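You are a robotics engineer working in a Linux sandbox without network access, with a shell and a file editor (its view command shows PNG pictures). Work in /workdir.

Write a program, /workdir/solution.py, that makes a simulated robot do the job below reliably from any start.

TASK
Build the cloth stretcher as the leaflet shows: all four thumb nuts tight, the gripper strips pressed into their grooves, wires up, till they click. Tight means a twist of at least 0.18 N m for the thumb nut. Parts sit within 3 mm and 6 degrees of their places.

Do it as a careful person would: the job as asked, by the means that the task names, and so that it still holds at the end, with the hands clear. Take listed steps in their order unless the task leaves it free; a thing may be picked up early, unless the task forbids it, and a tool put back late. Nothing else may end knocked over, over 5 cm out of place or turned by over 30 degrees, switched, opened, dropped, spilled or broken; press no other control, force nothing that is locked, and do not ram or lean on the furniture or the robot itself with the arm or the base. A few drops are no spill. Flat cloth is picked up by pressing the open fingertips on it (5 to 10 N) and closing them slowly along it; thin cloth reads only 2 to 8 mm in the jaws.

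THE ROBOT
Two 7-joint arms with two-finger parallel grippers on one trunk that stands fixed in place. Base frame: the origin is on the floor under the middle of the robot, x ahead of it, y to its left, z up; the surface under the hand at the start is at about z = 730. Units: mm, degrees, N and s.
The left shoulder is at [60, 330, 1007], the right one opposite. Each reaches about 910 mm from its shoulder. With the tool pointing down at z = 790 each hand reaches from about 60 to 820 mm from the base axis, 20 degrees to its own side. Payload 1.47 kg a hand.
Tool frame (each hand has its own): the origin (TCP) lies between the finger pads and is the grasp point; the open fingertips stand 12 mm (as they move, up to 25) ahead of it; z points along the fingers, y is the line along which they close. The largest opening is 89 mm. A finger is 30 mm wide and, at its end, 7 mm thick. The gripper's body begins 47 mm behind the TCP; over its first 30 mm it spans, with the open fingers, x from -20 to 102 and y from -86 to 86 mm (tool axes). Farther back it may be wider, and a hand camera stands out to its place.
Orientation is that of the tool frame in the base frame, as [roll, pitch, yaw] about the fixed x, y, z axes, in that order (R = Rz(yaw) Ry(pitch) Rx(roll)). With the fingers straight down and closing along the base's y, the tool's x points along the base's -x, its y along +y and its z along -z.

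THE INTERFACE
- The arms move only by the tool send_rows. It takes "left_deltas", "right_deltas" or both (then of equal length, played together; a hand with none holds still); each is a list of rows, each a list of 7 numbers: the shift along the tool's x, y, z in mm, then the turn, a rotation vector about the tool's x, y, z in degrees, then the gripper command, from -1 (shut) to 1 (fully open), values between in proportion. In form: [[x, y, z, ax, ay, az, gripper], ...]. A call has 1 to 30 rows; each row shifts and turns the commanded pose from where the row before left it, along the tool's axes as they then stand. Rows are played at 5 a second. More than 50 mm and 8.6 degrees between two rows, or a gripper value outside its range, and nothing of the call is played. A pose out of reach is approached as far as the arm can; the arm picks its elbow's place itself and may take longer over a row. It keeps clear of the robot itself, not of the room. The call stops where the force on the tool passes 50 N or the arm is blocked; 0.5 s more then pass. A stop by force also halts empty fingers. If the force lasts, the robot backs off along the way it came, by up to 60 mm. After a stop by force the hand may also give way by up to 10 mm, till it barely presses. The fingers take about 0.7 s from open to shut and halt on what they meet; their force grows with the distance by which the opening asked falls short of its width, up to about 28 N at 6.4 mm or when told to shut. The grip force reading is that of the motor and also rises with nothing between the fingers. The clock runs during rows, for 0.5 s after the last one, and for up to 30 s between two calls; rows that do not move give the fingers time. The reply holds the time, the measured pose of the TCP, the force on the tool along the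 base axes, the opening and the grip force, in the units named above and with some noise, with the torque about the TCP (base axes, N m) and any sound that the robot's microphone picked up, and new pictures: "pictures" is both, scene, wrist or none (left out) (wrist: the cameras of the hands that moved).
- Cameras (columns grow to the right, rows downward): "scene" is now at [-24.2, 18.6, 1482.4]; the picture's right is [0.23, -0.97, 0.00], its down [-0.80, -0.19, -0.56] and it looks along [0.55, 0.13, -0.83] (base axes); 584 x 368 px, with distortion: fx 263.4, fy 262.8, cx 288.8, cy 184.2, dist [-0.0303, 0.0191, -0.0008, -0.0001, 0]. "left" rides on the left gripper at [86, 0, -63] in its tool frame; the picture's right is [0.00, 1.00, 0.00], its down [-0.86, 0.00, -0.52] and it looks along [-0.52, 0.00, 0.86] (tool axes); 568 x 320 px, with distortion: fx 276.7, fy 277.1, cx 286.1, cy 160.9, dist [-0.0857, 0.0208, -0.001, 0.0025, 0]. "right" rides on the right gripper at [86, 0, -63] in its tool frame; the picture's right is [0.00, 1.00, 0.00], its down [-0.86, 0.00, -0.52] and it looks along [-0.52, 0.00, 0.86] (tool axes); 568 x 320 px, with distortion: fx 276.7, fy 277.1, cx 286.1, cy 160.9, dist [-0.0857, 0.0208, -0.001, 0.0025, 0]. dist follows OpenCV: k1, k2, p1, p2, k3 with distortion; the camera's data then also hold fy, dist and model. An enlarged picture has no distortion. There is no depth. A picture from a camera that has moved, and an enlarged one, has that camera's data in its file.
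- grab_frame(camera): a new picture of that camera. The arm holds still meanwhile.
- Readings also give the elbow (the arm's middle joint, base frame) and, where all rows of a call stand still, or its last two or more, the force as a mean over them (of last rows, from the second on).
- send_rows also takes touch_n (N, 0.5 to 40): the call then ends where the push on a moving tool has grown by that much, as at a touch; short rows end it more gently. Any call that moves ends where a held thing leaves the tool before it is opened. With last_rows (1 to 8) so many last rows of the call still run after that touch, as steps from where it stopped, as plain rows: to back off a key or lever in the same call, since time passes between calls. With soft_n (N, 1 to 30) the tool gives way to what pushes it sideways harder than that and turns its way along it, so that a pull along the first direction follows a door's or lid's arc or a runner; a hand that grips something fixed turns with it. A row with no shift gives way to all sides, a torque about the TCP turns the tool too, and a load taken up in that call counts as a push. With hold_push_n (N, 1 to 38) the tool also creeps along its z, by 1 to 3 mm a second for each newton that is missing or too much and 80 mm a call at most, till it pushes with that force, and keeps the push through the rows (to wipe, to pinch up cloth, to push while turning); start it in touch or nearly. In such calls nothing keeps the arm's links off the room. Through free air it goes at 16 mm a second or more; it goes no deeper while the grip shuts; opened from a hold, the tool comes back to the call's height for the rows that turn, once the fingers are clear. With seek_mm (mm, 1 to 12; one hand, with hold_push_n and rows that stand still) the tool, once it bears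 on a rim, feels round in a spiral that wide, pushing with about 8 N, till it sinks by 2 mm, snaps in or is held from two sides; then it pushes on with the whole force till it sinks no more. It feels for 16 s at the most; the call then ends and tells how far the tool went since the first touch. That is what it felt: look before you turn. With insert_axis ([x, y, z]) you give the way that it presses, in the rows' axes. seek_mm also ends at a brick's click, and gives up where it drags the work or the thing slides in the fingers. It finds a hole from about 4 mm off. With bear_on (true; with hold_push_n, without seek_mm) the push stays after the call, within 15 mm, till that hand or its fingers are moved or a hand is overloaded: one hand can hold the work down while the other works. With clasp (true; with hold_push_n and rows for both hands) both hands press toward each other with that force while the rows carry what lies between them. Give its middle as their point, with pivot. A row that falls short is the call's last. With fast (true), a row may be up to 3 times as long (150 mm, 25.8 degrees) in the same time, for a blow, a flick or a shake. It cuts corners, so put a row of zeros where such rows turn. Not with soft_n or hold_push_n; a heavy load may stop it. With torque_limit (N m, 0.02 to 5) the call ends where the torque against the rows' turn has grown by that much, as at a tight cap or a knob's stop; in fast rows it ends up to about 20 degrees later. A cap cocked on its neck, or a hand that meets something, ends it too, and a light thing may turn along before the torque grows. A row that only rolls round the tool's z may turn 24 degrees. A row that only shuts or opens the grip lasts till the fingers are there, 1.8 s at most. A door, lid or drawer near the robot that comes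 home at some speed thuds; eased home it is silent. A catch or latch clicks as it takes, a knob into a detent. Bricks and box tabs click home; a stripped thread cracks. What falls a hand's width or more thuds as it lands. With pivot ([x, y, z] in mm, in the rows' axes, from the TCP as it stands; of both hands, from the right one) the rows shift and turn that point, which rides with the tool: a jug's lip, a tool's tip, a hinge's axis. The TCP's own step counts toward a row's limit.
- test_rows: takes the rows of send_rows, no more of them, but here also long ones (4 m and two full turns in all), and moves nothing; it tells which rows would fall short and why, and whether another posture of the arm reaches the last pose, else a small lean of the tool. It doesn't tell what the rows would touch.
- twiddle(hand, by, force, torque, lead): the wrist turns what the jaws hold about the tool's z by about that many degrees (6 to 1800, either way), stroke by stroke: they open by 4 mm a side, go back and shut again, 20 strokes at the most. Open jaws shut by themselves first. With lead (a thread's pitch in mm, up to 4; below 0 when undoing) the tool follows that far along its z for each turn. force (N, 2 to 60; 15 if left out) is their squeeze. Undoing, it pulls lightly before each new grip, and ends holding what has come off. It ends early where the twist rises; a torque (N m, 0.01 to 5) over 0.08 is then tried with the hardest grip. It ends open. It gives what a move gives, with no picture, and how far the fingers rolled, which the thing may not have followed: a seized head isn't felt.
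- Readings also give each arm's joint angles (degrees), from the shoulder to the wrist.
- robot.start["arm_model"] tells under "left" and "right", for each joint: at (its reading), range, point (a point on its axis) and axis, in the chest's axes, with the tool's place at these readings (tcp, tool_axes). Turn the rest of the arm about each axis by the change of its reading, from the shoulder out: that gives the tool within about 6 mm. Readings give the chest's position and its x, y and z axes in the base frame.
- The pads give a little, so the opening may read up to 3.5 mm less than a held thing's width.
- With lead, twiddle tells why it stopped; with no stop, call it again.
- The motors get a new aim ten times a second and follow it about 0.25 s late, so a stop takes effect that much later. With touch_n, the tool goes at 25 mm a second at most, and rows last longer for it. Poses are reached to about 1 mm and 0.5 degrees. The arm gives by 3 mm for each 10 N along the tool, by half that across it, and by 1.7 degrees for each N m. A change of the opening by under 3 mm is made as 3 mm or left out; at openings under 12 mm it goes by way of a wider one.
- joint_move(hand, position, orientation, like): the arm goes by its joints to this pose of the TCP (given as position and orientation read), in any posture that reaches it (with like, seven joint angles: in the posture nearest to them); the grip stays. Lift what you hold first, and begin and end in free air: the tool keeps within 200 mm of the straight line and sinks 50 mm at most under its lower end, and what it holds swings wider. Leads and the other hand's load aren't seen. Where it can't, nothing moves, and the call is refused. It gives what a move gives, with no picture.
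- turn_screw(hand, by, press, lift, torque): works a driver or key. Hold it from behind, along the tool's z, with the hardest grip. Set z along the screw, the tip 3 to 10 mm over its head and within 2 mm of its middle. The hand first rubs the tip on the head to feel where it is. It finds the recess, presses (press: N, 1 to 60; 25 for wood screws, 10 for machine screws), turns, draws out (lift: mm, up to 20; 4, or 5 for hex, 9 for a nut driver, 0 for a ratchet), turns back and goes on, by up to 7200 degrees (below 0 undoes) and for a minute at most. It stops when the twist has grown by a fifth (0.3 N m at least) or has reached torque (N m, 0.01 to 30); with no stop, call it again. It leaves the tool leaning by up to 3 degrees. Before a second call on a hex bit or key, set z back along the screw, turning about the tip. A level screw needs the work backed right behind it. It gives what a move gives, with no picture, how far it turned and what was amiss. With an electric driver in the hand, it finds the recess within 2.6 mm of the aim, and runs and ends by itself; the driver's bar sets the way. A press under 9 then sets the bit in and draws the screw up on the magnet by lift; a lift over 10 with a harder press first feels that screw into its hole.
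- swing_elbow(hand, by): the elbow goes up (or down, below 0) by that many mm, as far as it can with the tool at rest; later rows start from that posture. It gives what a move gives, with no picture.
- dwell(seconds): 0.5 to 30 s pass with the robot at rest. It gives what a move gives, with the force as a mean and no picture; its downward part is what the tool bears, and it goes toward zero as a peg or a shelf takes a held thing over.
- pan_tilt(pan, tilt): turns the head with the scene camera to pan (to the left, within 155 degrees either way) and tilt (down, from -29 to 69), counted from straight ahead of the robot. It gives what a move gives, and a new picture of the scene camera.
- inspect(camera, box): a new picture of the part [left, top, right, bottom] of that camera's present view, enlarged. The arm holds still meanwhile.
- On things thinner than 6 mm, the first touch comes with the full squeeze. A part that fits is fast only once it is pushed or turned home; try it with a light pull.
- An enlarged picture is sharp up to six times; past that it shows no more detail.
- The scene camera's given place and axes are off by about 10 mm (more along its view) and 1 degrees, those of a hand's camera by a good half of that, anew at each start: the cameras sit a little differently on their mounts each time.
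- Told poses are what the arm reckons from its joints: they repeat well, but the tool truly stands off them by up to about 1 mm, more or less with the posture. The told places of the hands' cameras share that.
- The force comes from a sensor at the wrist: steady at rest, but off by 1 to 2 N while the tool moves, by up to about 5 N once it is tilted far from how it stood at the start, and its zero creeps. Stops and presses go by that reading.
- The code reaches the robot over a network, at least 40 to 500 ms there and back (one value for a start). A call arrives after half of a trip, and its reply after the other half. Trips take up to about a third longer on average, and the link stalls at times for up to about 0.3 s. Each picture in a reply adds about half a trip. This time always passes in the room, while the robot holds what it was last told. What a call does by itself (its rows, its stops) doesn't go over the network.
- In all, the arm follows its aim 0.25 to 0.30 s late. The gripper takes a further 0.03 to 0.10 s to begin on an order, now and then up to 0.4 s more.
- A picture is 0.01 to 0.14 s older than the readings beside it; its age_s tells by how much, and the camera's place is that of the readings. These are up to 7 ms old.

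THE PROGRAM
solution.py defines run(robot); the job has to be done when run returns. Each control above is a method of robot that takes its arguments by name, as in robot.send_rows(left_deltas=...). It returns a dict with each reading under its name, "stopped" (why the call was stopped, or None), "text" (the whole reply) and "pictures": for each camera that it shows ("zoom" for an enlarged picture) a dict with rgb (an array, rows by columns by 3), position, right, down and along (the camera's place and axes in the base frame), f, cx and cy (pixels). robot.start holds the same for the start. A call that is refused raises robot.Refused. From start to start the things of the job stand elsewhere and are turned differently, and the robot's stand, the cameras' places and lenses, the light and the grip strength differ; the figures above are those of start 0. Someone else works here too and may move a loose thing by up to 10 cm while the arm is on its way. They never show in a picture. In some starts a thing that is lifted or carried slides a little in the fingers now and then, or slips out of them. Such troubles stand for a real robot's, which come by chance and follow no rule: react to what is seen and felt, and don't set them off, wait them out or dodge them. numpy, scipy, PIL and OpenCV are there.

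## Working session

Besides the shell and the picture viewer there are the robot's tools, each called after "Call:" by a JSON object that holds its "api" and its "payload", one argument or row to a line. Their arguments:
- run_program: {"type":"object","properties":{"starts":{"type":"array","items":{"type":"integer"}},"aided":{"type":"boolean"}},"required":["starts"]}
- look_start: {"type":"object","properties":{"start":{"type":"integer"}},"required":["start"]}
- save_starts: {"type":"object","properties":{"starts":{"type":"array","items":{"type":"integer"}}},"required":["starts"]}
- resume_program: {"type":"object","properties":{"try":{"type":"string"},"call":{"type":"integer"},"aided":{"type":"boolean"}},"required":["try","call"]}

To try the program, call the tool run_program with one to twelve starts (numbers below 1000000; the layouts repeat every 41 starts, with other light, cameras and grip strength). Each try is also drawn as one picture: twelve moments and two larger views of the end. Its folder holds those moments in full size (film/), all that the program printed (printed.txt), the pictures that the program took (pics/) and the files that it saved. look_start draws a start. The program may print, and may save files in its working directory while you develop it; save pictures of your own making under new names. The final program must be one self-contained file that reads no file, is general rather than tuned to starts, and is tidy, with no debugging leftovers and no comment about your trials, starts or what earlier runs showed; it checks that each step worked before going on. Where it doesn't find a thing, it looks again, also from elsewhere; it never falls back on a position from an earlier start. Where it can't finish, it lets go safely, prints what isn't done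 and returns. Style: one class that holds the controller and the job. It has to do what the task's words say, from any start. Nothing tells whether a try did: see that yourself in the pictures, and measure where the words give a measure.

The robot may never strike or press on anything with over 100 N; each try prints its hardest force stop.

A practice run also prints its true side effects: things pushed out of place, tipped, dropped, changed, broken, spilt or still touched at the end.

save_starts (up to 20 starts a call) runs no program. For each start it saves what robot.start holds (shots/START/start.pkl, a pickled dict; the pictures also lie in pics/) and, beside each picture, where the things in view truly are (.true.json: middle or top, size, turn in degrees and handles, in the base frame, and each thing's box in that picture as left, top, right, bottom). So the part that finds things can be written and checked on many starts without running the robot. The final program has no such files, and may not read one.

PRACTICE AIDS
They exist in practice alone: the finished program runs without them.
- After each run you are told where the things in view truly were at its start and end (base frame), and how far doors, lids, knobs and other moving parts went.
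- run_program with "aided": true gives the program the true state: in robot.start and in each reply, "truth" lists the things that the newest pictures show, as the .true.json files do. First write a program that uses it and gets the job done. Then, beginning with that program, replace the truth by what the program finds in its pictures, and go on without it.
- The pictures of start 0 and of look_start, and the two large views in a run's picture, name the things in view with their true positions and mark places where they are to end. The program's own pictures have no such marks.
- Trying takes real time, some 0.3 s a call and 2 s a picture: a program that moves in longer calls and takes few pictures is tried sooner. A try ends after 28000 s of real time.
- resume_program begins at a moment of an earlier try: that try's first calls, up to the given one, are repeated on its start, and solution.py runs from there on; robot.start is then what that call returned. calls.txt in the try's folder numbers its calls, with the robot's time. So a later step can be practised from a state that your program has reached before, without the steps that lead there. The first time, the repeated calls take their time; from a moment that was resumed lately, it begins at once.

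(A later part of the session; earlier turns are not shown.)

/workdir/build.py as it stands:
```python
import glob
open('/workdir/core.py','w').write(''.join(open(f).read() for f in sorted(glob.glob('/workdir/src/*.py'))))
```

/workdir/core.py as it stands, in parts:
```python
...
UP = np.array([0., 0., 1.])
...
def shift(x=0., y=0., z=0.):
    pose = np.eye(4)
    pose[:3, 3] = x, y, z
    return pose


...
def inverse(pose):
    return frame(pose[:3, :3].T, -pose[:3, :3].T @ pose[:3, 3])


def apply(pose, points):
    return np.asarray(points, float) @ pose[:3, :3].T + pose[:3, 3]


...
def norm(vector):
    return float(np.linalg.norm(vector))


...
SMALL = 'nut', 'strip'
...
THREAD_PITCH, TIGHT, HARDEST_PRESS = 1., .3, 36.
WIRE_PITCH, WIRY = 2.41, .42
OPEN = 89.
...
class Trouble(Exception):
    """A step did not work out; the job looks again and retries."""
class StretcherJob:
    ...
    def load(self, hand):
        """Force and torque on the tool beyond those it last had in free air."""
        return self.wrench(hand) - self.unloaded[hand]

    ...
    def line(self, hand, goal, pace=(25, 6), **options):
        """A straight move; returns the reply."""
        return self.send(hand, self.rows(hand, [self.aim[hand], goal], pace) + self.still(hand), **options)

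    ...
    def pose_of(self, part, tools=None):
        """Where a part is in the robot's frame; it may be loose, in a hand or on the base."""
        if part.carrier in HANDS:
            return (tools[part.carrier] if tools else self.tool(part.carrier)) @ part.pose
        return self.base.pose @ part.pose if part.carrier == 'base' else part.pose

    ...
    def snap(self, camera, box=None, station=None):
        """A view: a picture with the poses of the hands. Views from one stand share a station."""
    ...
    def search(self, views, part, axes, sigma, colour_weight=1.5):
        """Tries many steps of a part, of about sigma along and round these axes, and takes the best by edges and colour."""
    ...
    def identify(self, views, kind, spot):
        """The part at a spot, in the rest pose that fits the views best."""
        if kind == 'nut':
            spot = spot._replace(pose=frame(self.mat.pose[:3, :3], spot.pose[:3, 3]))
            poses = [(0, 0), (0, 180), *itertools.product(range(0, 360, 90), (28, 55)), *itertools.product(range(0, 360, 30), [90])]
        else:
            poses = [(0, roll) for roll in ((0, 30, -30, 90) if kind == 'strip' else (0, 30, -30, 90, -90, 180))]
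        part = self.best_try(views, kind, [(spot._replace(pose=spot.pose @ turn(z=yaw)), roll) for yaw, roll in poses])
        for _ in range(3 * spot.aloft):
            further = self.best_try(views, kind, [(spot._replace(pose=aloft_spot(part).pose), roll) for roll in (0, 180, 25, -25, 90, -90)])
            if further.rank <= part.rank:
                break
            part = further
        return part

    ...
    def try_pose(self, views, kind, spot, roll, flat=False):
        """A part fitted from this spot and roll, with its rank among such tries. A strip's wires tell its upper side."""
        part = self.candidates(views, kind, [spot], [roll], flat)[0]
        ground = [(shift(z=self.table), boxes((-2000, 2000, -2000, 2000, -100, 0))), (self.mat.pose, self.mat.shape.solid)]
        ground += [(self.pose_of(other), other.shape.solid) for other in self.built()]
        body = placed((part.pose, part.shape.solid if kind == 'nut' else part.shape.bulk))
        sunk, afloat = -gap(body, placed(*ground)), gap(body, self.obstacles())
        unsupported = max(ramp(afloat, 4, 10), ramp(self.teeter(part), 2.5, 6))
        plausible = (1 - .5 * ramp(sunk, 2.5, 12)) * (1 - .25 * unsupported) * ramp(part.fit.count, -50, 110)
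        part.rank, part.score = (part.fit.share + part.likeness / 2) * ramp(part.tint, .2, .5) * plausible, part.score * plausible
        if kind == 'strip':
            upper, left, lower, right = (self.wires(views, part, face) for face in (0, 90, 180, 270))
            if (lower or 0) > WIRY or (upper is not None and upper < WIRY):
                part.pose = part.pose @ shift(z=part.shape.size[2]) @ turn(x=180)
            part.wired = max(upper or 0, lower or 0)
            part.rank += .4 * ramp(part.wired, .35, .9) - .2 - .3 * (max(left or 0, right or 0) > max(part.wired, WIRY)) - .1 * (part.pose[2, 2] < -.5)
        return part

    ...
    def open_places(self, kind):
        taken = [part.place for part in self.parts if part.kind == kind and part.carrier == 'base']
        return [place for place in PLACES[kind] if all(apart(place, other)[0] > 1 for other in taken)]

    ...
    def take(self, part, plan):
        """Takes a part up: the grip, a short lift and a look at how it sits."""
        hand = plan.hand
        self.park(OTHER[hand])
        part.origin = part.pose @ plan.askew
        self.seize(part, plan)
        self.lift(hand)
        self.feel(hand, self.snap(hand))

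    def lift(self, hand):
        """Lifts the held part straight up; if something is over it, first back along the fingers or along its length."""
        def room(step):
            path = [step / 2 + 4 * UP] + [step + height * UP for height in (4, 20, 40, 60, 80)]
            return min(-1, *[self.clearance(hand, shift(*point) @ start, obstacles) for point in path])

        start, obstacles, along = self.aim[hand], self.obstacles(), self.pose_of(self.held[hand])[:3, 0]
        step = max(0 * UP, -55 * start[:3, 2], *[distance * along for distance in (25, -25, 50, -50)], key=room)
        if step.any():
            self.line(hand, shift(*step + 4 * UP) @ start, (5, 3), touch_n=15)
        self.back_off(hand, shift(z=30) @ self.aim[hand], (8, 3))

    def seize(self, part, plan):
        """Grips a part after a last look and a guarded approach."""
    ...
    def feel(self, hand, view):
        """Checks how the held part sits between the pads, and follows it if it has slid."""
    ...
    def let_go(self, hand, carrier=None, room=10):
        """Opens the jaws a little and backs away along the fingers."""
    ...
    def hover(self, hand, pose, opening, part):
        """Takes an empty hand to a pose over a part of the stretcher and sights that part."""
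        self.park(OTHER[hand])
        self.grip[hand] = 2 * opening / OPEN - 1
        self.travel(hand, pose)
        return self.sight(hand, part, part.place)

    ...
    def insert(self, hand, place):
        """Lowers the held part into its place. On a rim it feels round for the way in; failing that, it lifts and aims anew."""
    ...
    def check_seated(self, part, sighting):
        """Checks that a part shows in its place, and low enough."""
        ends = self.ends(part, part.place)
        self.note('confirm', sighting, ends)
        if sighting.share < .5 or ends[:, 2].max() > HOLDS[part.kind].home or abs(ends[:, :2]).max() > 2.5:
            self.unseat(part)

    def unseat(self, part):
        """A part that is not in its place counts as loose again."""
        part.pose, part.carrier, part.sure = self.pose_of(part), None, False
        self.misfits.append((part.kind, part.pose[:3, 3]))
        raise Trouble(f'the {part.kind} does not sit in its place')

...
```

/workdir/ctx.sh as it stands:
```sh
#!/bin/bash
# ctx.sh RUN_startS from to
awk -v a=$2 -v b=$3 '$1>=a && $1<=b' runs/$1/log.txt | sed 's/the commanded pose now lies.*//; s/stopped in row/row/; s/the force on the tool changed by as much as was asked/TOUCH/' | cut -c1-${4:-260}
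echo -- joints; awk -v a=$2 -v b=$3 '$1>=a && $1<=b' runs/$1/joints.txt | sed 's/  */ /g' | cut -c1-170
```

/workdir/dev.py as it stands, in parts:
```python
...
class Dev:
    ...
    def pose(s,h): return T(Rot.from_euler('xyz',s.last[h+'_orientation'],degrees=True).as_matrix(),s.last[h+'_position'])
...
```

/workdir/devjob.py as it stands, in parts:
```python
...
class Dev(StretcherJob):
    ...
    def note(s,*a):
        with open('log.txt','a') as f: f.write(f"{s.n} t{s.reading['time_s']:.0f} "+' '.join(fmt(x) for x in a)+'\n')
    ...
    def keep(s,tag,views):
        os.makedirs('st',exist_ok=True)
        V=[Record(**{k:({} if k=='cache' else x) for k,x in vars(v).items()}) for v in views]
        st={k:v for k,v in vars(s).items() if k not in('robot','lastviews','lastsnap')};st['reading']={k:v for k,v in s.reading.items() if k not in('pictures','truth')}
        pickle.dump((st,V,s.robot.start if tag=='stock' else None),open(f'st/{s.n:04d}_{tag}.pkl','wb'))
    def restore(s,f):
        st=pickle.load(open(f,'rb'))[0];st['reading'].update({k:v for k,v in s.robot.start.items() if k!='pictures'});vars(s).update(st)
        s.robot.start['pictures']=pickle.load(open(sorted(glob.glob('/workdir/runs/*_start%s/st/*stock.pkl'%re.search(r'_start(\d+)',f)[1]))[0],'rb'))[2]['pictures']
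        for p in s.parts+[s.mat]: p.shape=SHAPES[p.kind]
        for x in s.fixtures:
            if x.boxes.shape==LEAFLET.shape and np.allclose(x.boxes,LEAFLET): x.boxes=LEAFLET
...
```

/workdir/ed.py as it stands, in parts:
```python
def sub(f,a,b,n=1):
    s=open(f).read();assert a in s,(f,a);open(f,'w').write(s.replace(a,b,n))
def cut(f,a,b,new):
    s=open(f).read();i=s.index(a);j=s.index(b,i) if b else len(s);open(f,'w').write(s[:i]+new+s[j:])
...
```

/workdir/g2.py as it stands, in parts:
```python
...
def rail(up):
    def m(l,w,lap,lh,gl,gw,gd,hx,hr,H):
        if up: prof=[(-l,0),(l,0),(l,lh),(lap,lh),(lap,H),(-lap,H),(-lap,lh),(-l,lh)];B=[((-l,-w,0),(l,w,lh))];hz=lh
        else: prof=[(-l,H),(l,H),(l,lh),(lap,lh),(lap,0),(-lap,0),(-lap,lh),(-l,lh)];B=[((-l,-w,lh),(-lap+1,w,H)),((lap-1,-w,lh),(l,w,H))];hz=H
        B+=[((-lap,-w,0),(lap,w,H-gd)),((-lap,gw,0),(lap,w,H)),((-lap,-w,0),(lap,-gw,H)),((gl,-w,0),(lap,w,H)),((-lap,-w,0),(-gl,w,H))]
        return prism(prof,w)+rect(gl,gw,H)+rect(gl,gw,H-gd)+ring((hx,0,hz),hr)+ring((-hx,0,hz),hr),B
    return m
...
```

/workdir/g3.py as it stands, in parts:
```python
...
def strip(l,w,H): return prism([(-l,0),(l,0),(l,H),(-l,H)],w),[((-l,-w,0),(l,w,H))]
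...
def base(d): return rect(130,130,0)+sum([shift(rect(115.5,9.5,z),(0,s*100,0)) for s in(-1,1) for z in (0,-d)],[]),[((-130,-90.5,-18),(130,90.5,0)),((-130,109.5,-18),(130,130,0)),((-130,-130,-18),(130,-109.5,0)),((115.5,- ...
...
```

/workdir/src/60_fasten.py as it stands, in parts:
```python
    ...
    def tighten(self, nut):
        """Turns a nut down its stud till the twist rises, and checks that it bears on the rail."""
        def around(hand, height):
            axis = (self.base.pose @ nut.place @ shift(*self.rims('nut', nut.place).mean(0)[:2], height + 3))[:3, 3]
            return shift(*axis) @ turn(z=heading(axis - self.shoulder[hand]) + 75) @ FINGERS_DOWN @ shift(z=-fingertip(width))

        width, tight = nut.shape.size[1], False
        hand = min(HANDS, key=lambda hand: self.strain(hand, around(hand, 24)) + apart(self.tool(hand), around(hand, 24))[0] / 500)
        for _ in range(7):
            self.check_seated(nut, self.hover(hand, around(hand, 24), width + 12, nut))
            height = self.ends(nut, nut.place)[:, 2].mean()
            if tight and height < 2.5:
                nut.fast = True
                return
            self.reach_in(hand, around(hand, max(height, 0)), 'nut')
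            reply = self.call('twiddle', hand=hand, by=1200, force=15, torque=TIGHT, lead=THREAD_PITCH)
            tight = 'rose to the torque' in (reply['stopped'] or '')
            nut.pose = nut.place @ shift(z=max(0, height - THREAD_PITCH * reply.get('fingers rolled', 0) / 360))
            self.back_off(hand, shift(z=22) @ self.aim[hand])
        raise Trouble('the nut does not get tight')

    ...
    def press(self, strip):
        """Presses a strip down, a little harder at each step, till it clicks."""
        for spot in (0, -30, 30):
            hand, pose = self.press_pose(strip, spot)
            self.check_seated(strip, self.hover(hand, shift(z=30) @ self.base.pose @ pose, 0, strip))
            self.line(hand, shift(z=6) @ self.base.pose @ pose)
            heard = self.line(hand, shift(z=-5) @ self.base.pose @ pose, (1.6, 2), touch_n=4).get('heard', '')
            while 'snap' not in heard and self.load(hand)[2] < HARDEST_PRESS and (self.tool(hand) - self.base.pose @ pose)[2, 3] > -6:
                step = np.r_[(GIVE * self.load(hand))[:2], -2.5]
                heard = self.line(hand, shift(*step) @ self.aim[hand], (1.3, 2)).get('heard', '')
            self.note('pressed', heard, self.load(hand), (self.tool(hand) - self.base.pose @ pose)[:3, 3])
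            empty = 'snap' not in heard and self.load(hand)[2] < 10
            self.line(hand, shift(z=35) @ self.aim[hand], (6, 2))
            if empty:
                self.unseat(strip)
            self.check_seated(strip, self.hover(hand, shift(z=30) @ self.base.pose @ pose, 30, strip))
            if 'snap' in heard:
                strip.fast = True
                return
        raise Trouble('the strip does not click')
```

```bash
cd /workdir && cat ed.py && cat > e26.py <<'E'
from ed import *
sub(F,'''        if kind == 'strip':
            upper, left, lower, right''','''        if kind == 'nut':
            part.rank -= COLLAR_BIAS * part.pose[2, 2]
        if kind == 'strip':
            upper, left, lower, right''')
sub(F,'''"""A part fitted from this spot and roll, with its rank among such tries. A strip's wires tell its upper side."""''',
'''"""A part fitted from this spot and roll, with its rank among such tries.

        A strip's wires tell its upper side. A nut's collar shows only faintly, so a fit with the collar up counts for more.
        """''')
sub(H,'WIRE_PITCH, WIRY = 2.41, .42','WIRE_PITCH, WIRY, COLLAR_BIAS = 2.41, .42, .06')
sub(P,'''        self.seize(part, plan)
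        self.lift(hand)
        self.feel(hand, self.snap(hand))
''','''        self.seize(part, plan)
        self.tug(hand)
        self.lift(hand)
        self.feel(hand, self.snap(hand))

    def tug(self, hand):
        """Tries a nut or strip that lies at one of its places with a light pull. If it holds, it is let go and counts as seated."""
        part, start = self.held[hand], self.aim[hand]
        for place in self.open_places(part.kind) if part.kind in SMALL else ():
            offset = apply(inverse(self.base.pose @ place), self.pose_of(part)[:3, 3])
            if norm(offset - 2 * UP) < 8 and self.line(hand, shift(z=5) @ start, (1.6, 1), touch_n=3)['stopped']:
                self.line(hand, start, (2, 1))
                self.let_go(hand, 'base')
                part.place, part.pose, part.fast = place, place @ shift(z=max(offset[2], 0)), part.kind == 'strip'
                raise Trouble(f'the {part.kind} holds fast in its place')
''')
sub(N,'''        width, tight = nut.shape.size[1], False
''','''        width, tight, idle = nut.shape.size[1], False, 0
''')
sub(N,'''                nut.fast = True
                return
            self.reach_in''','''                nut.fast = True
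                return
            if idle > 1:
                self.unseat(nut)
            self.reach_in''')
sub(N,'''            nut.pose = nut.place @ shift(z=max(0''','''            idle += height < 1.5 and not tight
            nut.pose = nut.place @ shift(z=max(0''')
sub(N,'''"""Turns a nut down its stud till the twist rises, and checks that it bears on the rail."""''',
'''"""Turns a nut down its stud till the twist rises, and checks that it bears on the rail. One that spins there is not on its thread."""''')
cut(N,"            empty = 'snap' not in heard","        raise Trouble('the strip does not click')",'''            empty = self.load(hand)[2] < 10
            self.line(hand, shift(z=35) @ self.aim[hand], (6, 2))
            if 'snap' in heard:
                strip.pose, strip.fast = strip.place, True
                return
            if empty:
                break
            self.check_seated(strip, self.hover(hand, shift(z=30) @ self.base.pose @ pose, 30, strip))
''')
sub(N,"        raise Trouble('the strip does not click')","        self.unseat(strip)")
E
python e26.py && python build.py && cat src/60_fasten.py
```

```text
def sub(f,a,b,n=1):
    s=open(f).read();assert a in s,(f,a);open(f,'w').write(s.replace(a,b,n))
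def cut(f,a,b,new):
    s=open(f).read();i=s.index(a);j=s.index(b,i) if b else len(s);open(f,'w').write(s[:i]+new+s[j:])
H,C,S,F,P,B,N,R=['/workdir/src/'+x+'.py' for x in ('00_head','10_class','20_see','30_find','40_pick','50_build','60_fasten','70_run')]

    # ------------------------------------------------------------ fastening

    def tighten(self, nut):
        """Turns a nut down its stud till the twist rises, and checks that it bears on the rail. One that spins there is not on its thread."""
        def around(hand, height):
            axis = (self.base.pose @ nut.place @ shift(*self.rims('nut', nut.place).mean(0)[:2], height + 3))[:3, 3]
            return shift(*axis) @ turn(z=heading(axis - self.shoulder[hand]) + 75) @ FINGERS_DOWN @ shift(z=-fingertip(width))

        width, tight, idle = nut.shape.size[1], False, 0
        hand = min(HANDS, key=lambda hand: self.strain(hand, around(hand, 24)) + apart(self.tool(hand), around(hand, 24))[0] / 500)
        for _ in range(7):
            self.check_seated(nut, self.hover(hand, around(hand, 24), width + 12, nut))
            height = self.ends(nut, nut.place)[:, 2].mean()
            if tight and height < 2.5:
                nut.fast = True
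                return
            if idle > 1:
                self.unseat(nut)
            self.reach_in(hand, around(hand, max(height, 0)), 'nut')
            reply = self.call('twiddle', hand=hand, by=1200, force=15, torque=TIGHT, lead=THREAD_PITCH)
            tight = 'rose to the torque' in (reply['stopped'] or '')
            idle += height < 1.5 and not tight
            nut.pose = nut.place @ shift(z=max(0, height - THREAD_PITCH * reply.get('fingers rolled', 0) / 360))
            self.back_off(hand, shift(z=22) @ self.aim[hand])
        raise Trouble('the nut does not get tight')

    def press_pose(self, strip, spot):
        """The best hand, and its pose in the base's frame, to press on a spot along a strip with shut fingers."""
        obstacles, options = self.obstacles([strip]), []
        for hand, (cost, pose) in itertools.product(HANDS, self.fingertip_poses(strip.place @ shift(spot, 0, 16))):
            cost += self.effort(hand, self.base.pose @ pose, 0, obstacles, 30)
            options.append((cost + apart(self.tool(hand), self.base.pose @ pose)[0] / 1000, len(options), hand, pose))
        if min(options)[0] == np.inf:
            raise Trouble('no hand reaches the strip to press it')
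        return min(options)[2:]

    def press(self, strip):
        """Presses a strip down, a little harder at each step, till it clicks."""
        for spot in (0, -30, 30):
            hand, pose = self.press_pose(strip, spot)
            self.check_seated(strip, self.hover(hand, shift(z=30) @ self.base.pose @ pose, 0, strip))
            self.line(hand, shift(z=6) @ self.base.pose @ pose)
            heard = self.line(hand, shift(z=-5) @ self.base.pose @ pose, (1.6, 2), touch_n=4).get('heard', '')
            while 'snap' not in heard and self.load(hand)[2] < HARDEST_PRESS and (self.tool(hand) - self.base.pose @ pose)[2, 3] > -6:
                step = np.r_[(GIVE * self.load(hand))[:2], -2.5]
                heard = self.line(hand, shift(*step) @ self.aim[hand], (1.3, 2)).get('heard', '')
            self.note('pressed', heard, self.load(hand), (self.tool(hand) - self.base.pose @ pose)[:3, 3])
            empty = self.load(hand)[2] < 10
            self.line(hand, shift(z=35) @ self.aim[hand], (6, 2))
            if 'snap' in heard:
                strip.pose, strip.fast = strip.place, True
                return
            if empty:
                break
            self.check_seated(strip, self.hover(hand, shift(z=30) @ self.base.pose @ pose, 30, strip))
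        self.unseat(strip)
```

```bash
cd /workdir && python - <<'E'
from ed import *
sub(N,'''                break
            self.check_seated(strip, self.hover(hand, shift(z=30) @ self.base.pose @ pose, 30, strip))
''','''                break
''')
E
python build.py; cat sol_stress.py sol_main.py; ls runs | tail -12; cat sq.py
```

```text
import sys
sys.path.insert(0,'/workdir')
from devjob import *
ODDS={'cheek':.08,'brace':.3,'cross rail':.25,'side rail':.25,'nut':.4,'strip':.4}
class Stop(BaseException): pass
class Stress(Dev):
    armed=False
    def fetch(s,kind):
        h=super().fetch(kind);k=(kind,s.missing(kind))
        s.armed=k not in s.seen and s.rng.random()<ODDS[kind];s.seen.add(k);return h
    def travel(s,hand,goal,optional=False):
        if s.armed and s.held[hand]:
            s.armed=False;p=s.held[hand]
            legs=s.route(hand,s.aim[hand],goal)
            if legs:
                rows=[r for leg in legs for r in s.rows(hand,leg,(45,14))]
                k=max(2,int(len(rows)*s.rng.uniform(.45,.95)))
                rows=rows[:k]+[r[:6]+[1.] for r in rows[k:k+1]]
                s.send(hand,rows,fast=True);s.grip[hand]=1.;s.send(hand,s.still(hand,2))
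                s.note('DROP',p.kind,'at',apply(inverse(s.base.pose),s.pose_of(p)[:3,3]))
                s.held[hand]=None;s.parts=[q for q in s.parts if q is not p];raise Trouble('dropped on purpose')
        super().travel(hand,goal,optional)
    def persist(s,done,step,tries): super().persist(done,step,min(tries,8))
    def call(s,c,**a):
        if s.n>1350 or time.time()-s.t0>3000: raise Stop()
        return super().call(c,**a)
def run(robot):
    j=Stress(robot);j.seen=set();j.rng=np.random.default_rng(int(re.search(r'start(\d+)',os.getcwd())[1]))
    try:
        j.run();j.keep('end',[]);j.note('END','cpu',time.process_time(),'real',time.time()-j.t0)
    except Stop: j.note('STOPPED')
    except Exception as e:
        j.note(traceback.format_exc());print('FAIL',e)
import sys
sys.path.insert(0,'/workdir')
from devjob import *
def run(robot):
    j=Dev(robot)
    try:
        j.run();j.keep('end',[]);j.note('END','cpu',time.process_time(),'real',time.time()-j.t0)
    except Exception as e:
        j.note(traceback.format_exc());print('FAIL',e)
035_start29
036_start26
038_start24
038_start26
038_start28
038_start61
038_start62
038_start63
038_start64
038_start68
038_start70
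038_start90
"""summary with routine items squeezed out"""
import subprocess,sys,re
t=subprocess.run(['python','sm.py',sys.argv[1]],capture_output=True,text=True).stdout
t=re.sub(r' TIGHTEN \.\d\dz\S+ tw\d+ \.\d\dz\S+ tw\d+T \.\d\dz\S+',' T',t)
t=re.sub(r' PRESS \.\d\dz\S+ P:snap \.\d\dz\S+',' P',t)
t=re.sub(r' \.[89]\dz-?\d\.\d| \.00z-?\d\.\d','',t);t=re.sub(r' U(?= )','',t)
t=t.replace('cross rail','cr').replace('side rail','sr').replace('  ',' ').replace('runs/','').replace('the ','')
t=re.sub(r'((?: \| [^|]*?!![^|]*)) ?(?:\1)+',r'\1 (rep)',t)
print(t)
```

```bash
cd /workdir && ls runs/038_start24/st | awk -F_ '$1>=770 && $1<=815' | tr '\n' ' '; ls runs/038_start90/st | awk -F_ '$1>=520 && $1<=560' | tr '\n' ' '; cat > solution.py <<'E'
import sys
sys.path.insert(0,'/workdir')
from devjob import *
def run(robot):
    j=Dev(robot)
    s=re.search(r'start(\d+)',os.getcwd())[1]
    j.restore({'24':'/workdir/runs/038_start24/st/0813_aside.pkl','90':'/workdir/runs/038_start90/st/0554_tighten.pkl'}[s])
    try:
        j.run();j.keep('end',[]);j.note('END','cpu',time.process_time(),'real',time.time()-j.t0)
    except Exception as e:
        j.note(traceback.format_exc());print('FAIL',e)
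E
sed -n 810,816p runs/038_start24/calls.txt | cut -c1-150; sed -n 552,557p runs/038_start90/calls.txt | cut -c1-150
```

```text
0773_base.pkl 0778_base.pkl 0778_press.pkl 0783_base.pkl 0796_base.pkl 0808_base.pkl 0809_room.pkl 0809_stock.pkl 0813_aside.pkl 0813_id.pkl 0524_add.pkl 0524_base.pkl 0524_room.pkl 0528_id.pkl 0535_feel.pkl 0538_base.pkl 0543_base.pkl 0547_base.pkl 0550_base.pkl 0554_base.pkl 0554_tighten.pkl 0557_base.pkl 810 1798.4 s send_rows
811 1798.5 s inspect
812 1800.2 s send_rows
813 1800.3 s inspect
814 1817.9 s send_rows
815 1818.1 s grab_frame
816 1819.6 s send_rows
552 1096.0 s send_rows
553 1096.2 s grab_frame
554 1096.5 s inspect
555 1099.6 s send_rows
556 1099.8 s grab_frame
557 1100.1 s inspect
```

Call:
{"api": "resume_program", "payload": {
  "try": "038_start24",
  "call": 813
}}

```text
start 24: the program ran to its end; ended at 1614 s after 187 calls; force stops 3, the hardest at 65 N; side effects: none; picture: runs/039_start24/film.png
truly, at the start (base frame, mm): side cheek middle [502.0, -88.0, 788.0], turned 0.0 degrees; side cheek middle [502.0, -142.0, 788.0], turned 0.0 degrees; brace middle [502.0, 261.0, 756.0], turned 0.0 degrees; cross rail middle [705.0, 446.0, 745.0], turned -56.0 degrees; cross rail middle [547.0, 418.0, 747.0], turned -90.0 degrees; side rail middle [472.0, 418.0, 747.0], turned -90.0 degrees; side rail middle [397.0, 418.0, 747.0], turned -90.0 degrees; thumb nut middle [354.0, -75.0, 745.0], turned 31.0 degrees; thumb nut middle [647.0, -153.0, 745.0], turned -75.0 degrees; thumb nut middle [457.0, -438.0, 737.0], turned 78.0 degrees; thumb nut middle [658.0, -76.0, 745.0], turned -4.0 degrees; gripper strip middle [590.0, -198.0, 746.0], turned 0.0 degrees; gripper strip middle [590.0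, -248.0, 746.0], turned 0.0 degrees; gripper strip middle [526.0, -335.0, 746.0], turned -63.0 degrees; gripper strip middle [309.0, -295.0, 738.0], turned 92.0 degrees; stretcher base middle [512.0, 90.0, 747.0], turned -90.0 degrees
truly, at the end (base frame, mm): side cheek middle [477.0, -130.0, 747.0], turned 73.0 degrees; side cheek middle [628.0, -165.0, 766.0], turned 83.0 degrees; brace middle [642.0, -163.0, 866.0], turned 178.0 degrees; cross rail middle [709.0, 456.0, 745.0], turned -46.0 degrees; cross rail middle [596.0, 469.0, 747.0], turned -56.0 degrees; side rail middle [473.0, 423.0, 747.0], turned -87.0 degrees; side rail middle [397.0, 418.0, 747.0], turned -90.0 degrees; thumb nut middle [354.0, -75.0, 745.0], turned 31.0 degrees; thumb nut middle [650.0, -154.0, 745.0], turned -75.0 degrees; thumb nut middle [457.0, -438.0, 737.0], turned 78.0 degrees; thumb nut middle [658.0, -270.0, 757.0], turned 80.0 degrees; gripper strip middle [609.0, -206.0, 746.0], turned 9.0 degrees; gripper strip middle [590.0, -247.0, 746.0], turned 0.0 degrees; gripper strip middle [526.0, -335.0, 746.0], turned -63.0 degrees; gripper strip middle [309.0, -295.0, 738.0], turned 92.0 degrees; yellow t-shirt middle [515.0, -760.0, 732.0], its own corners (two of the hem, then the upper outer ends) [[333.0, -895.0, 732.0], [333.0, -626.0, 735.0], [603.0, -551.0, 733.0], [603.0, -969.0, 733.0]], the middle of its top edge [676.0, -760.0, 732.0], 100% lying open
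Stopped: the fingers did not close well on the brace.
Not done: 2 x strip.
```

Call:
{"api": "resume_program", "payload": {
  "try": "038_start90",
  "call": 554
}}

```text
start 90: the program ran to its end; ended at 2188 s after 461 calls; force stops 0; side effects: none; picture: runs/040_start90/film.png
truly, at the start (base frame, mm): side cheek middle [402.0, -188.0, 788.0], turned 0.0 degrees; side cheek middle [402.0, -242.0, 788.0], turned 0.0 degrees; brace middle [402.0, 161.0, 756.0], turned 0.0 degrees; cross rail middle [598.0, 287.0, 746.0], turned 6.0 degrees; cross rail middle [447.0, 318.0, 747.0], turned -90.0 degrees; side rail middle [372.0, 318.0, 747.0], turned -90.0 degrees; side rail middle [297.0, 318.0, 747.0], turned -90.0 degrees; thumb nut middle [503.0, -467.0, 741.0], turned -167.0 degrees; thumb nut middle [335.0, -376.0, 745.0], turned -118.0 degrees; thumb nut middle [706.0, -322.0, 737.0], turned 2.0 degrees; thumb nut middle [616.0, -306.0, 737.0], turned -135.0 degrees; gripper strip middle [490.0, -298.0, 746.0], turned 0.0 degrees; gripper strip middle [455.0, -345.0, 746.0], turned 168.0 degrees; gripper strip middle [210.0, -221.0, 738.0], turned 88.0 degrees; gripper strip middle [390.0, -482.0, 743.0], turned 157.0 degrees; stretcher base middle [412.0, -10.0, 747.0], turned -90.0 degrees
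truly, at the end (base frame, mm): side cheek middle [626.0, 423.0, 796.0], turned -46.0 degrees; side cheek middle [482.0, 283.0, 796.0], turned -46.0 degrees; brace middle [554.0, 354.0, 775.0], turned -136.0 degrees; cross rail middle [484.0, 425.0, 825.0], turned -136.0 degrees; cross rail middle [624.0, 281.0, 825.0], turned 44.0 degrees; side rail middle [626.0, 423.0, 825.0], turned 134.0 degrees; side rail middle [483.0, 283.0, 825.0], turned 134.0 degrees; thumb nut middle [696.0, 351.0, 841.0], turned 40.0 degrees; thumb nut middle [552.0, 212.0, 841.0], turned -136.0 degrees; thumb nut middle [413.0, 355.0, 841.0], turned -45.0 degrees; thumb nut middle [556.0, 495.0, 841.0], turned -178.0 degrees; gripper strip middle [483.0, 283.0, 837.0], turned -46.0 degrees; gripper strip middle [626.0, 423.0, 837.0], turned 134.0 degrees; gripper strip middle [219.0, -224.0, 738.0], turned 90.0 degrees; gripper strip middle [484.0, 425.0, 837.0], turned -136.0 degrees; thread reel middle [527.0, -590.0, 751.0], turned -90.0 degrees
Stopped: the base does not show where it was.
Not done: 1 x strip.
```

```bash
cd /workdir && python sq.py 040 | cut -c1-2500; grep -n "TROUBLE\|take \|put_down\|stock\|identify" runs/040_start90/log.txt | cut -c1-220 | head -60; echo; head -12 runs/039_start24/log.txt | cut -c1-250
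```

```text
040_start90 TIGHTEN .72z-1.1 tw1150 tw1140 !!nut does not sit in its place!! ASIDE nut PD | nut: ASIDE nut PD 6 T | nut: 12 p12 f7 T | strip: ASIDE strip !!fingers did not close well on strip!! | strip: 4 p1 PRESS P:snap | strip: 2 PRESS P:snap | strip: 4 p5 f2 PRESS P:snap | strip: !!fingers did not close well on strip!! | strip: ASIDE strip <925 arm would meet other arm; short by 13.0 mm and 9.0 > <926 arm would meet other arm; short by 12.0 mm and 9.0 > <927 arm would meet other arm; short by 18.0 mm and 0.0 > <930 arm would meet other arm; short by 14.0 mm and 1.0 > <931 arm would meet other arm; short by 22.0 mm and 0.0 > !!left hand does not reach its goal!! !!base does not show where it was!! !!base does not show where it was!! !!base does not show where it was!! !!base does not show where it was!! !!base does not show where it was!! !!base does not show where it was!! !!base does not show where it was!! !!base does not show where it was!! END cpu 144.25 real 8346.04

10:571 t1245 TROUBLE the nut does not sit in its place
12:583 t1252 stock 4.51 st[ 455 -344]0.96 st[ 491 -297]0.96 st[ 392 -484]0.90 st[ 210 -221]0.96e nu[ 700 -320]0.64 nu[513 91]1.00e 3
13:588 t1267 identify {kind=nut pose=[512.87  90.86 848.33 179.56   0.68   1.66] tint=0.99} {share=0.94 count=215} tilt 178.86
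16:588 t1267 take nut right {tool=[   5.55    9.24  -14.41   62.8    35.7  -105.96] cost=6.50} 40.00 6.70 [0. 0. 0.]
20:596 t1299 put_down right [306.14 172.32 757.03  78.27 -44.44  -0.03]
26:607 t1321 identify {kind=nut pose=[304.12 176.19 750.68  83.82 -28.74 -23.72] tint=0.89} {share=0.90 count=207} tilt 87.78
29:607 t1321 take nut left {tool=[  1.5   21.42   7.83  67.89 -72.81  65.31] cost=1.20} 40.00 1.99 [0. 0. 0.]
33:614 t1333 put_down left [305.33 168.53 747.81  27.53 -13.74 -43.98]
37:624 t1348 identify {kind=nut pose=[307.46 169.56 737.72  -0.     0.     0.26] tint=0.95} {share=0.93 count=155} tilt 0.00
38:624 t1348 take nut left {tool=[  -0.     -0.     27.25 -156.09  -89.64   -0.  ] cost=0.00} 40.00 0.99 [0. 0. 0.]
60:668 t1547 identify {kind=nut pose=[ 706.6  -320.66  729.59   -0.     -0.     -0.15] tint=1.00} {share=0.86 count=159} tilt 0.00
61:668 t1547 take nut right {tool=[   0.     -0.     27.25 -173.81  -46.81    0.  ] cost=0.00} 40.00 0.64 [0. 0. 0.]
88:716 t1748 identify {kind=strip pose=[ 210.5  -220.6   729.79    0.     -0.     88.17] tint=1.00} {share=0.86 count=182} tilt 0.00
91:716 t1748 take strip left {tool=[ 58.8   -0.    31.89   0.   180.     0.  ] cost=1.71} 44.00 4.29 [ 0. 0. 30.]
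94:723 t1763 TROUBLE the fingers did not close well on the strip
96:739 t1776 stock 3.41 st[ 457 -345]0.97 st[ 491 -298]0.95 st[ 393 -485]0.90 st[ 210 -221]0.89e 3
99:743 t1791 identify {kind=strip pose=[ 490.07 -297.45  737.86    0.     -0.     -0.05] tint=0.99} {share=0.88 count=176} tilt 0.00
100:743 t1791 take strip right {tool=[  0.    -0.    31.89 180.     0.     0.  ] cost=0.00} 30.00 0.72 [0. 0. 0.]
123:794 t1871 identify {kind=strip pose=[ 455.06 -344.56  737.68   -0.     -0.    167.75] tint=1.00} {share=0.88 count=178} tilt 0.00
124:794 t1871 take strip right {tool=[  0.    -0.    31.89   0.   180.     0.  ] cost=0.00} 30.00 0.38 [0. 0. 0.]
144:840 t1941 identify {kind=strip pose=[ 390.84 -481.46  733.9     2.86   -5.35  157.16] tint=1.00} {share=0.83 count=201} tilt 4.33
145:840 t1941 take strip right {tool=[  -0.     -0.     31.89   -0.   -180.     -0.  ] cost=0.00} 30.00 0.58 [0. 0. 0.]
171:896 t2032 identify {kind=strip pose=[ 220.4  -217.64  738.17   -2.51   -3.14   89.93] tint=0.98} {share=0.72 count=208} tilt 3.62
172:896 t2032 take strip right {tool=[ 25.18  -0.    34.67 179.01   0.   -18.82] cost=0.86} 30.00 1.92 [0. 0. 0.]
176:907 t2068 TROUBLE the fingers did not close well on the strip
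177:919 t2073 stock 3.33 st[ 219 -223]0.95 3
180:924 t2090 identify {kind=strip pose=[ 212.27 -223.96  732.57  -32.79   30.76  -85.36] tint=1.00} {share=0.80 count=202} tilt 40.68
183:924 t2090 take strip left {tool=[ 40.    -0.    31.89 180.    -0.    -0.  ] cost=0.79} 32.00 2.89 [41. -0. 0.]
190:931 t2125 TROUBLE the left hand does not reach its goal
191:943 t2133 TROUBLE the base does not show where it was
192:953 t2140 TROUBLE the base does not show where it was
193:963 t2147 TROUBLE the base does not show where it was
194:973 t2154 TROUBLE the base does not show where it was
195:983 t2161 TROUBLE the base does not show where it was
196:993 t2167 TROUBLE the base does not show where it was
197:1003 t2175 TROUBLE the base does not show where it was
198:1013 t2181 TROUBLE the base does not show where it was

813 t1386 ASIDE strip
813 t1386 way_down cpu 0.27
813 t1386 take strip left {tool=[  -0.     -0.     31.89   -0.   -180.     -0.  ] cost=0.00} 30.00 0.51 [0. 0. 0.]
814 t1388  > send_rows {'fast': True} stops so far: 3, the hardest at 65 N
815 t1389  > send_rows {'fast': True} stops so far: 3, the hardest at 65 N
816 t1391  > send_rows {'fast': True} stops so far: 3, the hardest at 65 N
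817 t1391 seize {share=0.02 count=70} 0.00
817 t1391 TROUBLE the strip is no longer where it was
818 t1392  > send_rows {} stops so far: 3, the hardest at 65 N
819 t1393  > send_rows {} stops so far: 3, the hardest at 65 N
820 t1397  > send_rows {'fast': True} stops so far: 3, the hardest at 65 N
829 t1397 stock 3.16 st[ 524 -335]0.93 st[406 89]0.93e 3
```

View /workdir/runs/040_start90/film.png

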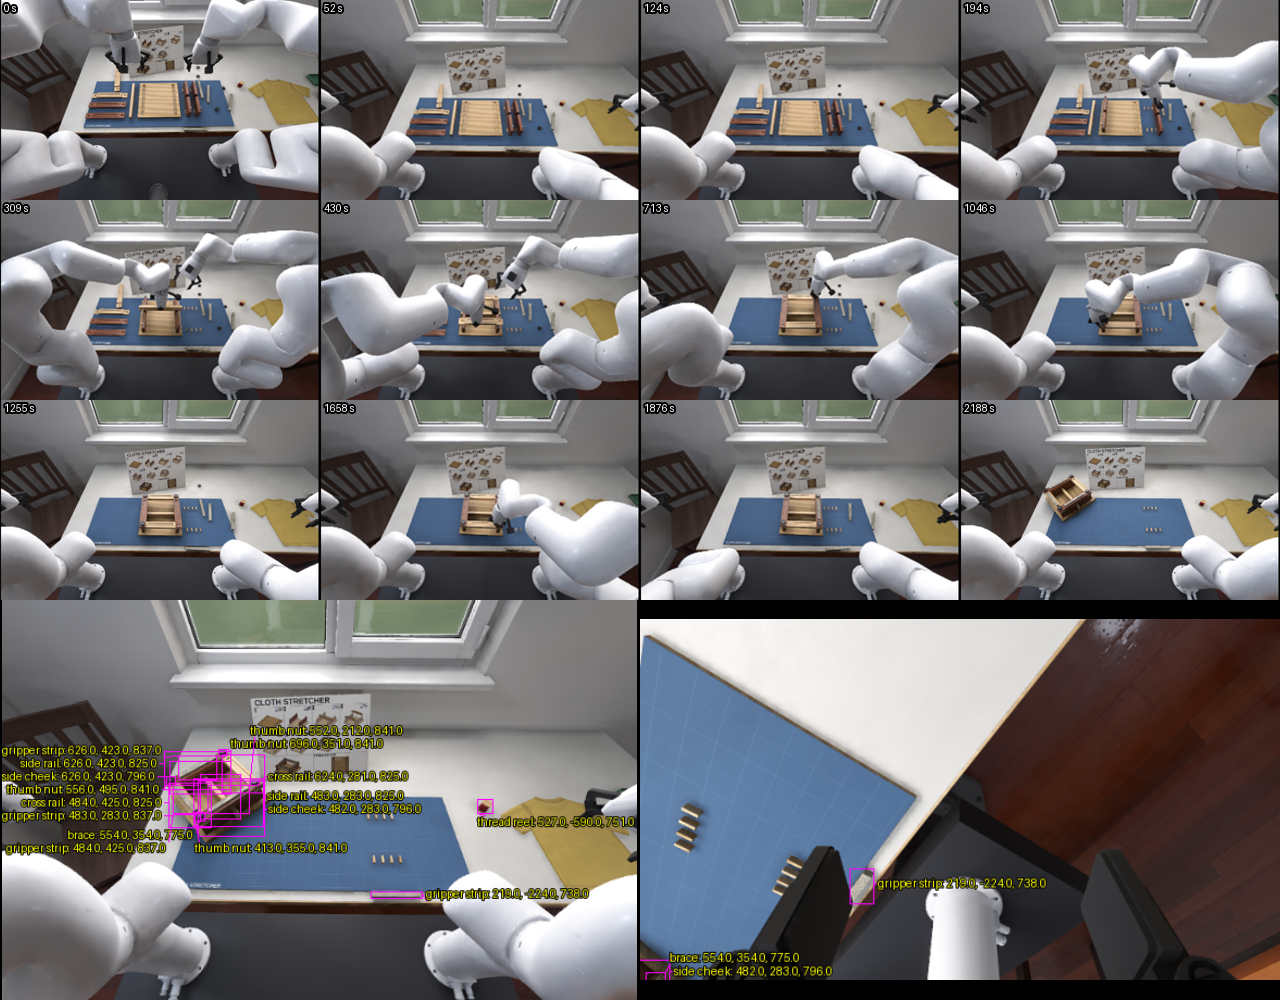

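```bash
cd /workdir && ./ctx.sh 040_start90 890 945 330; ./ctx.sh 040_start90 712 724 250; ls runs/040_start90/st | awk -F_ '$1>=890 && $1<=945' | tr '\n' ' '; ./ctx.sh 038_start90 330 350 300
```

```text
896 t2032 identify {kind=strip pose=[ 220.4  -217.64  738.17   -2.51   -3.14   89.93] tint=0.98} {share=0.72 count=208} tilt 3.62
896 t2032 take strip right {tool=[ 25.18  -0.    34.67 179.01   0.   -18.82] cost=0.86} 30.00 1.92 [0. 0. 0.]
897 t2053 UNWIND left (-9.40 -37.00 -35.50 134.40 -20.90 78.10 20.40)
902 t2060 seize {share=0.67 count=89} 0.99
907 t2068 closed to 0.00
907 t2068 TROUBLE the fingers did not close well on the strip
919 t2073 stock 3.33 st[ 219 -223]0.95 3
919 t2073 room cpu 0.47
919 t2073 ADD strip cpu 103.93 real 8226.11
924 t2090 identify {kind=strip pose=[ 212.27 -223.96  732.57  -32.79   30.76  -85.36] tint=1.00} {share=0.80 count=202} tilt 40.68
924 t2090 ASIDE strip
924 t2090 way_down cpu 0.63
924 t2090 take strip left {tool=[ 40.    -0.    31.89 180.    -0.    -0.  ] cost=0.79} 32.00 2.89 [41. -0. 0.]
925 t2111  > send_rows {'fast': True} left hand out of reach, approached as far as the arm can: row 6 (row 6: the arm would meet the other arm; short by 13.0 mm and 9.0 degrees)
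926 t2112  > send_rows {'fast': True} left hand out of reach, approached as far as the arm can: row 1 (row 1: the arm would meet the other arm; short by 12.0 mm and 9.0 degrees)
926 t2112 UNWIND left (56.60 37.60 21.60 90.90 -14.50 53.90 2.20)
927 t2113  > send_rows {} left hand out of reach, approached as far as the arm can: row 1 (row 1: the arm would meet the other arm; short by 18.0 mm and 0.0 degrees)
930 t2123  > send_rows {'fast': True} left hand out of reach, approached as far as the arm can: row 19 (row 19: the arm would meet the other arm; short by 14.0 mm and 1.0 degrees)
931 t2125  > send_rows {'fast': True} left hand out of reach, approached as far as the arm can: row 1 (row 1: the arm would meet the other arm; short by 22.0 mm and 0.0 degrees)
931 t2125 TROUBLE the left hand does not reach its goal
943 t2133 TROUBLE the base does not show where it was
-- joints
893 left [ 31.3 43.4 43.9 77.5 0.7 80.1 -110.6] 1194.0 [ 580.41 -71.3 920.5 -29.85 9.85 -108.39] 70 [ 0.89 -0.44]
895 left [58.8 35.5 5.5 78.6 6.3 72. 60.9] 1215.1 [608.14 -66.09 897.26 -9.03 5.64 65.97] 5 [ 0.94 -0.15]
897 left [ -9.4 -37. -35.5 134.4 -20.9 78.1 20.4] 1266.9 [ 330. 55. 1019.46 0. 0. -0. ] 126 [ 0.96 -0. ]
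901 right [ 22.1 -40.7 37.5 171.4 17. 51.4 -50.3] 1256.0 [214.46 43.81 826.72 -10.82 5.48 45.78] 122 [ 0.75 -0.16]
910 right [-49.4 -28.9 -4.7 135.4 -2.2 73.7 2.1] 1289.0 [ 330. -55. 1019.46 0. 0. 0. ] 14 [ 0.96 -0. ]
921 left [ 28.1 46.2 48.8 76.6 -3.2 80.3 -108.3] 1185.0 [ 584.51 -70.49 921.06 -29.85 9.84 -108.36] 81 [ 0.89 -0.44]
923 left [55.6 35.8 8.8 78.1 4.2 71.8 62.6] 1214.0 [609.61 -65.21 897.85 -9.4 4.86 66.15] 11 [ 0.94 -0.16]
935 left [-55.6 -28.8 0.6 135.2 0.1 73.8 -0.1] 1289.0 [ 330. 55. 1019.46 0. 0. -0. ] 2 [ 0.96 -0. ]
716 t1748 identify {kind=strip pose=[ 210.5  -220.6   729.79    0.     -0.     88.17] tint=1.00} {share=0.86 count=182} tilt 0.00
716 t1748 ASIDE strip
716 t1748 way_down cpu 1.41
716 t1748 take strip left {tool=[ 58.8   -0.    31.89   0.   180.     0.  ] cost=1.71} 44.00 4.29 [ 0. 0. 30.]
718 t1755 seize {share=0.85 count=67} 0.99
723 t1763 closed to 24.80
723 t1763 TROUBLE the fingers did not close well on the strip
-- joints
712 right [-35.7 -30.3 -15.5 135.2 -8.3 74.3 8. ] 1285.0 [ 330. -55. 1019.46 0. 0. 0. ] 48 [ 0.96 -0. ]
713 left [ 28.5 45.3 48.7 77.9 -2.9 79.9 -108.4] 1188.1 [ 580.51 -71.27 920.34 -29.85 9.85 -108.39] 81 [ 0.89 -0.44]
715 left [56.6 36. 8.7 77.8 4.1 72.6 62.5] 1213.0 [608.25 -66.07 897.1 -9.03 5.64 65.97] 11 [ 0.94 -0.15]
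717 left [ 55.4 21.2 18.3 117.3 -9.9 42.8 18.2] 1262.0 [514.77 -72.79 816.68 -0. 0. 10.97] 30 [ 0.68 -0. ]
0896_id.pkl 0918_base.pkl 0919_add.pkl 0919_room.pkl 0919_stock.pkl 0924_aside.pkl 0924_id.pkl 0931_travel.pkl 0943_base.pkl 334 t512 sight {share=0.96 count=621} part [-0.11 0.69 0.36 -0.22 -0.11 -0.18] base [-0.12 -0.7 -0.14] ends [[-0.11 1. 0.17] [-0.11 0.38 0.55]] tilt -0.17 0.06 sh 0.96 0.86 0.94 0.85 0.93 0.94 0.96
334 t512 confirm {share=0.96 count=621} [[-0.11 1. 0.17] [-0.11 0.38 0.55]]
334 t512 room cpu 0.48
334 t512 ADD side rail cpu 82.00 real 565.79
338 t524  > send_rows {'fast': True} right hand out of reach, approached as far as the arm can: row 8 (row 8: the arm would meet the other arm; short by 3.0 mm and 8.0 degrees)
339 t525  > send_rows {'fast': True} right hand out of reach, approached as far as the arm can: row 1 (row 1: the arm would meet the other arm; short by 3.0 mm and 9.0 degrees)
339 t525 UNWIND right (20.20 58.20 76.30 83.40 -54.80 70.30 -43.00)
344 t536 identify {kind=side rail pose=[297.76 319.66 737.94   0.    -0.    89.97] tint=1.00} {share=0.92 count=610} tilt 0.00
344 t536 take side rail right {tool=[  0.     0.    27.15 180.     0.    -0.  ] cost=0.00} 50.00 0.59 [0. 0. 0.]
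345 t538  > send_rows {'fast': True} right hand out of reach, approached as far as the arm can: row 2 (row 2: the arm would meet the other arm; short by 11.0 mm and 10.0 degrees)
346 t539  > send_rows {'fast': True} right hand out of reach, approached as far as the arm can: row 1 (row 1: the arm would meet the other arm; short by 10.0 mm and 9.0 degrees)
346 t539 UNWIND right (34.10 39.00 43.10 87.30 -14.90 55.20 -101.60)
347 t540  > send_rows {} right hand out of reach, approached as far as the arm can: row 1 (row 1: the arm would meet the other arm; short by 20.0 mm and 0.0 degrees)
-- joints
335 left [-78.7 -30.9 18.9 135.2 10.1 74.7 -9.9] 1283.8 [ 330. 55. 1019.46 0. 0. -0. ] 59 [ 0.96 -0. ]
336 right [ 44.4 47.9 48.2 70.5 -52.6 72.1 86.6] 1177.1 [687.93 68.86 926. -14.15 -10.52 -59.98] 92 [ 0.83 -0.26]
343 right [ 28. 37.4 49. 91.3 -14.7 53.6 -117.8] 1219.0 [631.29 70.63 916.02 15.33 -9.27 123.31] 91 [0.77 0.28]
```

```bash
cd /workdir && grep -H -A2 "would meet the other" runs/0[2-4]*/log.txt | grep "UNWIND" | cut -c1-130; grep -l "would meet the other" runs/0[2-4]*/log.txt | tr '\n' ' '; cat kin0.py | head -40; python - <<'E'
import pickle,numpy as np
s=pickle.load(open('shots/0/start.pkl','rb'))
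np.set_printoptions(precision=1,suppress=True,linewidth=150)
for h in('left','right'):
    m=s['arm_model'][h];print(h,m.keys());print(np.array(m['point']));print(np.array(m['range']))
E
grep -h "would meet\|out of reach" runs/03[3-8]*/log.txt | sed 's/.*(row [0-9]*: //; s/; short.*//' | sort | uniq -c
```

```text
runs/024_start1/log.txt-332 t387 UNWIND right (57.70 30.80 23.10 89.30 -47.20 62.00 96.50)
runs/024_start1/log.txt-1218 t1833 UNWIND left (-66.40 -34.90 127.30 87.50 58.70 56.70 -67.20)
runs/024_start1/log.txt-1254 t1874 UNWIND left (39.70 30.50 44.20 91.30 -4.30 40.00 -33.30)
runs/024_start1/log.txt-1289 t1912 UNWIND left (50.50 51.60 35.80 79.90 -13.10 30.70 -32.10)
runs/024_start1/log.txt-1325 t1953 UNWIND left (50.70 51.20 35.50 80.20 -13.00 30.70 -31.70)
runs/024_start7/log.txt-247 t324 UNWIND right (57.20 44.40 32.40 69.90 -33.70 61.90 -58.70)
runs/027_start7/log.txt-612 t1408 UNWIND left (24.40 53.00 71.50 83.70 -61.40 76.80 -57.20)
runs/027_start9/log.txt-597 t1342 UNWIND left (16.70 16.60 43.50 117.10 -52.70 35.60 73.20)
runs/027_start9/log.txt-601 t1352 UNWIND left (8.50 20.30 53.30 116.10 -58.60 39.20 76.90)
runs/034_start42/log.txt-545 t966 UNWIND left (29.70 23.40 48.80 99.00 -29.30 50.50 19.10)
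runs/038_start90/log.txt-339 t525 UNWIND right (20.20 58.20 76.30 83.40 -54.80 70.30 -43.00)
runs/038_start90/log.txt-346 t539 UNWIND right (34.10 39.00 43.10 87.30 -14.90 55.20 -101.60)
runs/040_start90/log.txt-926 t2112 UNWIND left (56.60 37.60 21.60 90.90 -14.50 53.90 2.20)
runs/024_start1/log.txt runs/024_start7/log.txt runs/027_start7/log.txt runs/027_start9/log.txt runs/034_start42/log.txt runs/038_start90/log.txt runs/040_start90/log.txt import numpy as np,pickle
from scipy.spatial.transform import Rotation as Rot
def fk(m,q,links=False):
    R=np.eye(3);t=np.zeros(3);P=[];A=[]
    for i in range(7):
        p=R@np.array(m['point'][i])+t;a=R@np.array(m['axis'][i]);a/=np.linalg.norm(a)
        P.append(p);A.append(a)
        r=Rot.from_rotvec(a*np.radians(q[i]-m['at'][i])).as_matrix()
        R=r@R;t=r@(t-p)+p
    return R@np.array(m['tcp'])+t,R@np.array(m['tool_axes']).T,np.array(P),np.array(A)
if __name__=='__main__':
    np.set_printoptions(precision=2,suppress=True,linewidth=160)
    s0=pickle.load(open('shots/0/start.pkl','rb'))
    for h in('left','right'):
        m=s0['arm_model'][h]
        p,R,P,A=fk(m,np.zeros(7));print(h,p,'\n',R,'\n',np.c_[P,A])
        for s in range(1,8):
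            s1=pickle.load(open(f'shots/{s}/start.pkl','rb'))
            p,R,P,A=fk(m,s1[h+'_joint angles']);print(p+s1['chest position']-s1[h+'_position'],end=' ')
        print()
        print([(q,round(float(np.linalg.norm(fk(m,[0,0,0,q,0,0,0])[2][5]-m['point'][1])),1)) for q in range(-3,181,10)])
left dict_keys(['at', 'range', 'point', 'axis', 'slides', 'tcp', 'tool_axes'])
[[ 60.  330.    0. ]
 [ 60.  330.    0. ]
 [-14.7 209.6 256.5]
 [ 35.1 213.4 272.7]
 [374.2 298.  239.4]
 [374.2 298.  239.4]
 [446.  322.5 142.2]]
[[-175.  175.]
 [-116.  118.]
 [-175.  175.]
 [  -3.  181.]
 [-175.  175.]
 [ -95.  178.]
 [-175.  175.]]
right dict_keys(['at', 'range', 'point', 'axis', 'slides', 'tcp', 'tool_axes'])
[[  60.  -330.     0. ]
 [  60.  -330.     0. ]
 [   9.3 -382.2  283.8]
 [  49.3 -350.8  296.7]
 [ 323.7 -131.9  309. ]
 [ 323.7 -131.9  309. ]
 [ 382.7  -84.1  212. ]]
[[-175.  175.]
 [-116.  118.]
 [-175.  175.]
 [  -3.  181.]
 [-175.  175.]
 [ -95.  178.]
 [-175.  175.]]
      4 the arm is stretched
      8 the arm would meet the other arm
```

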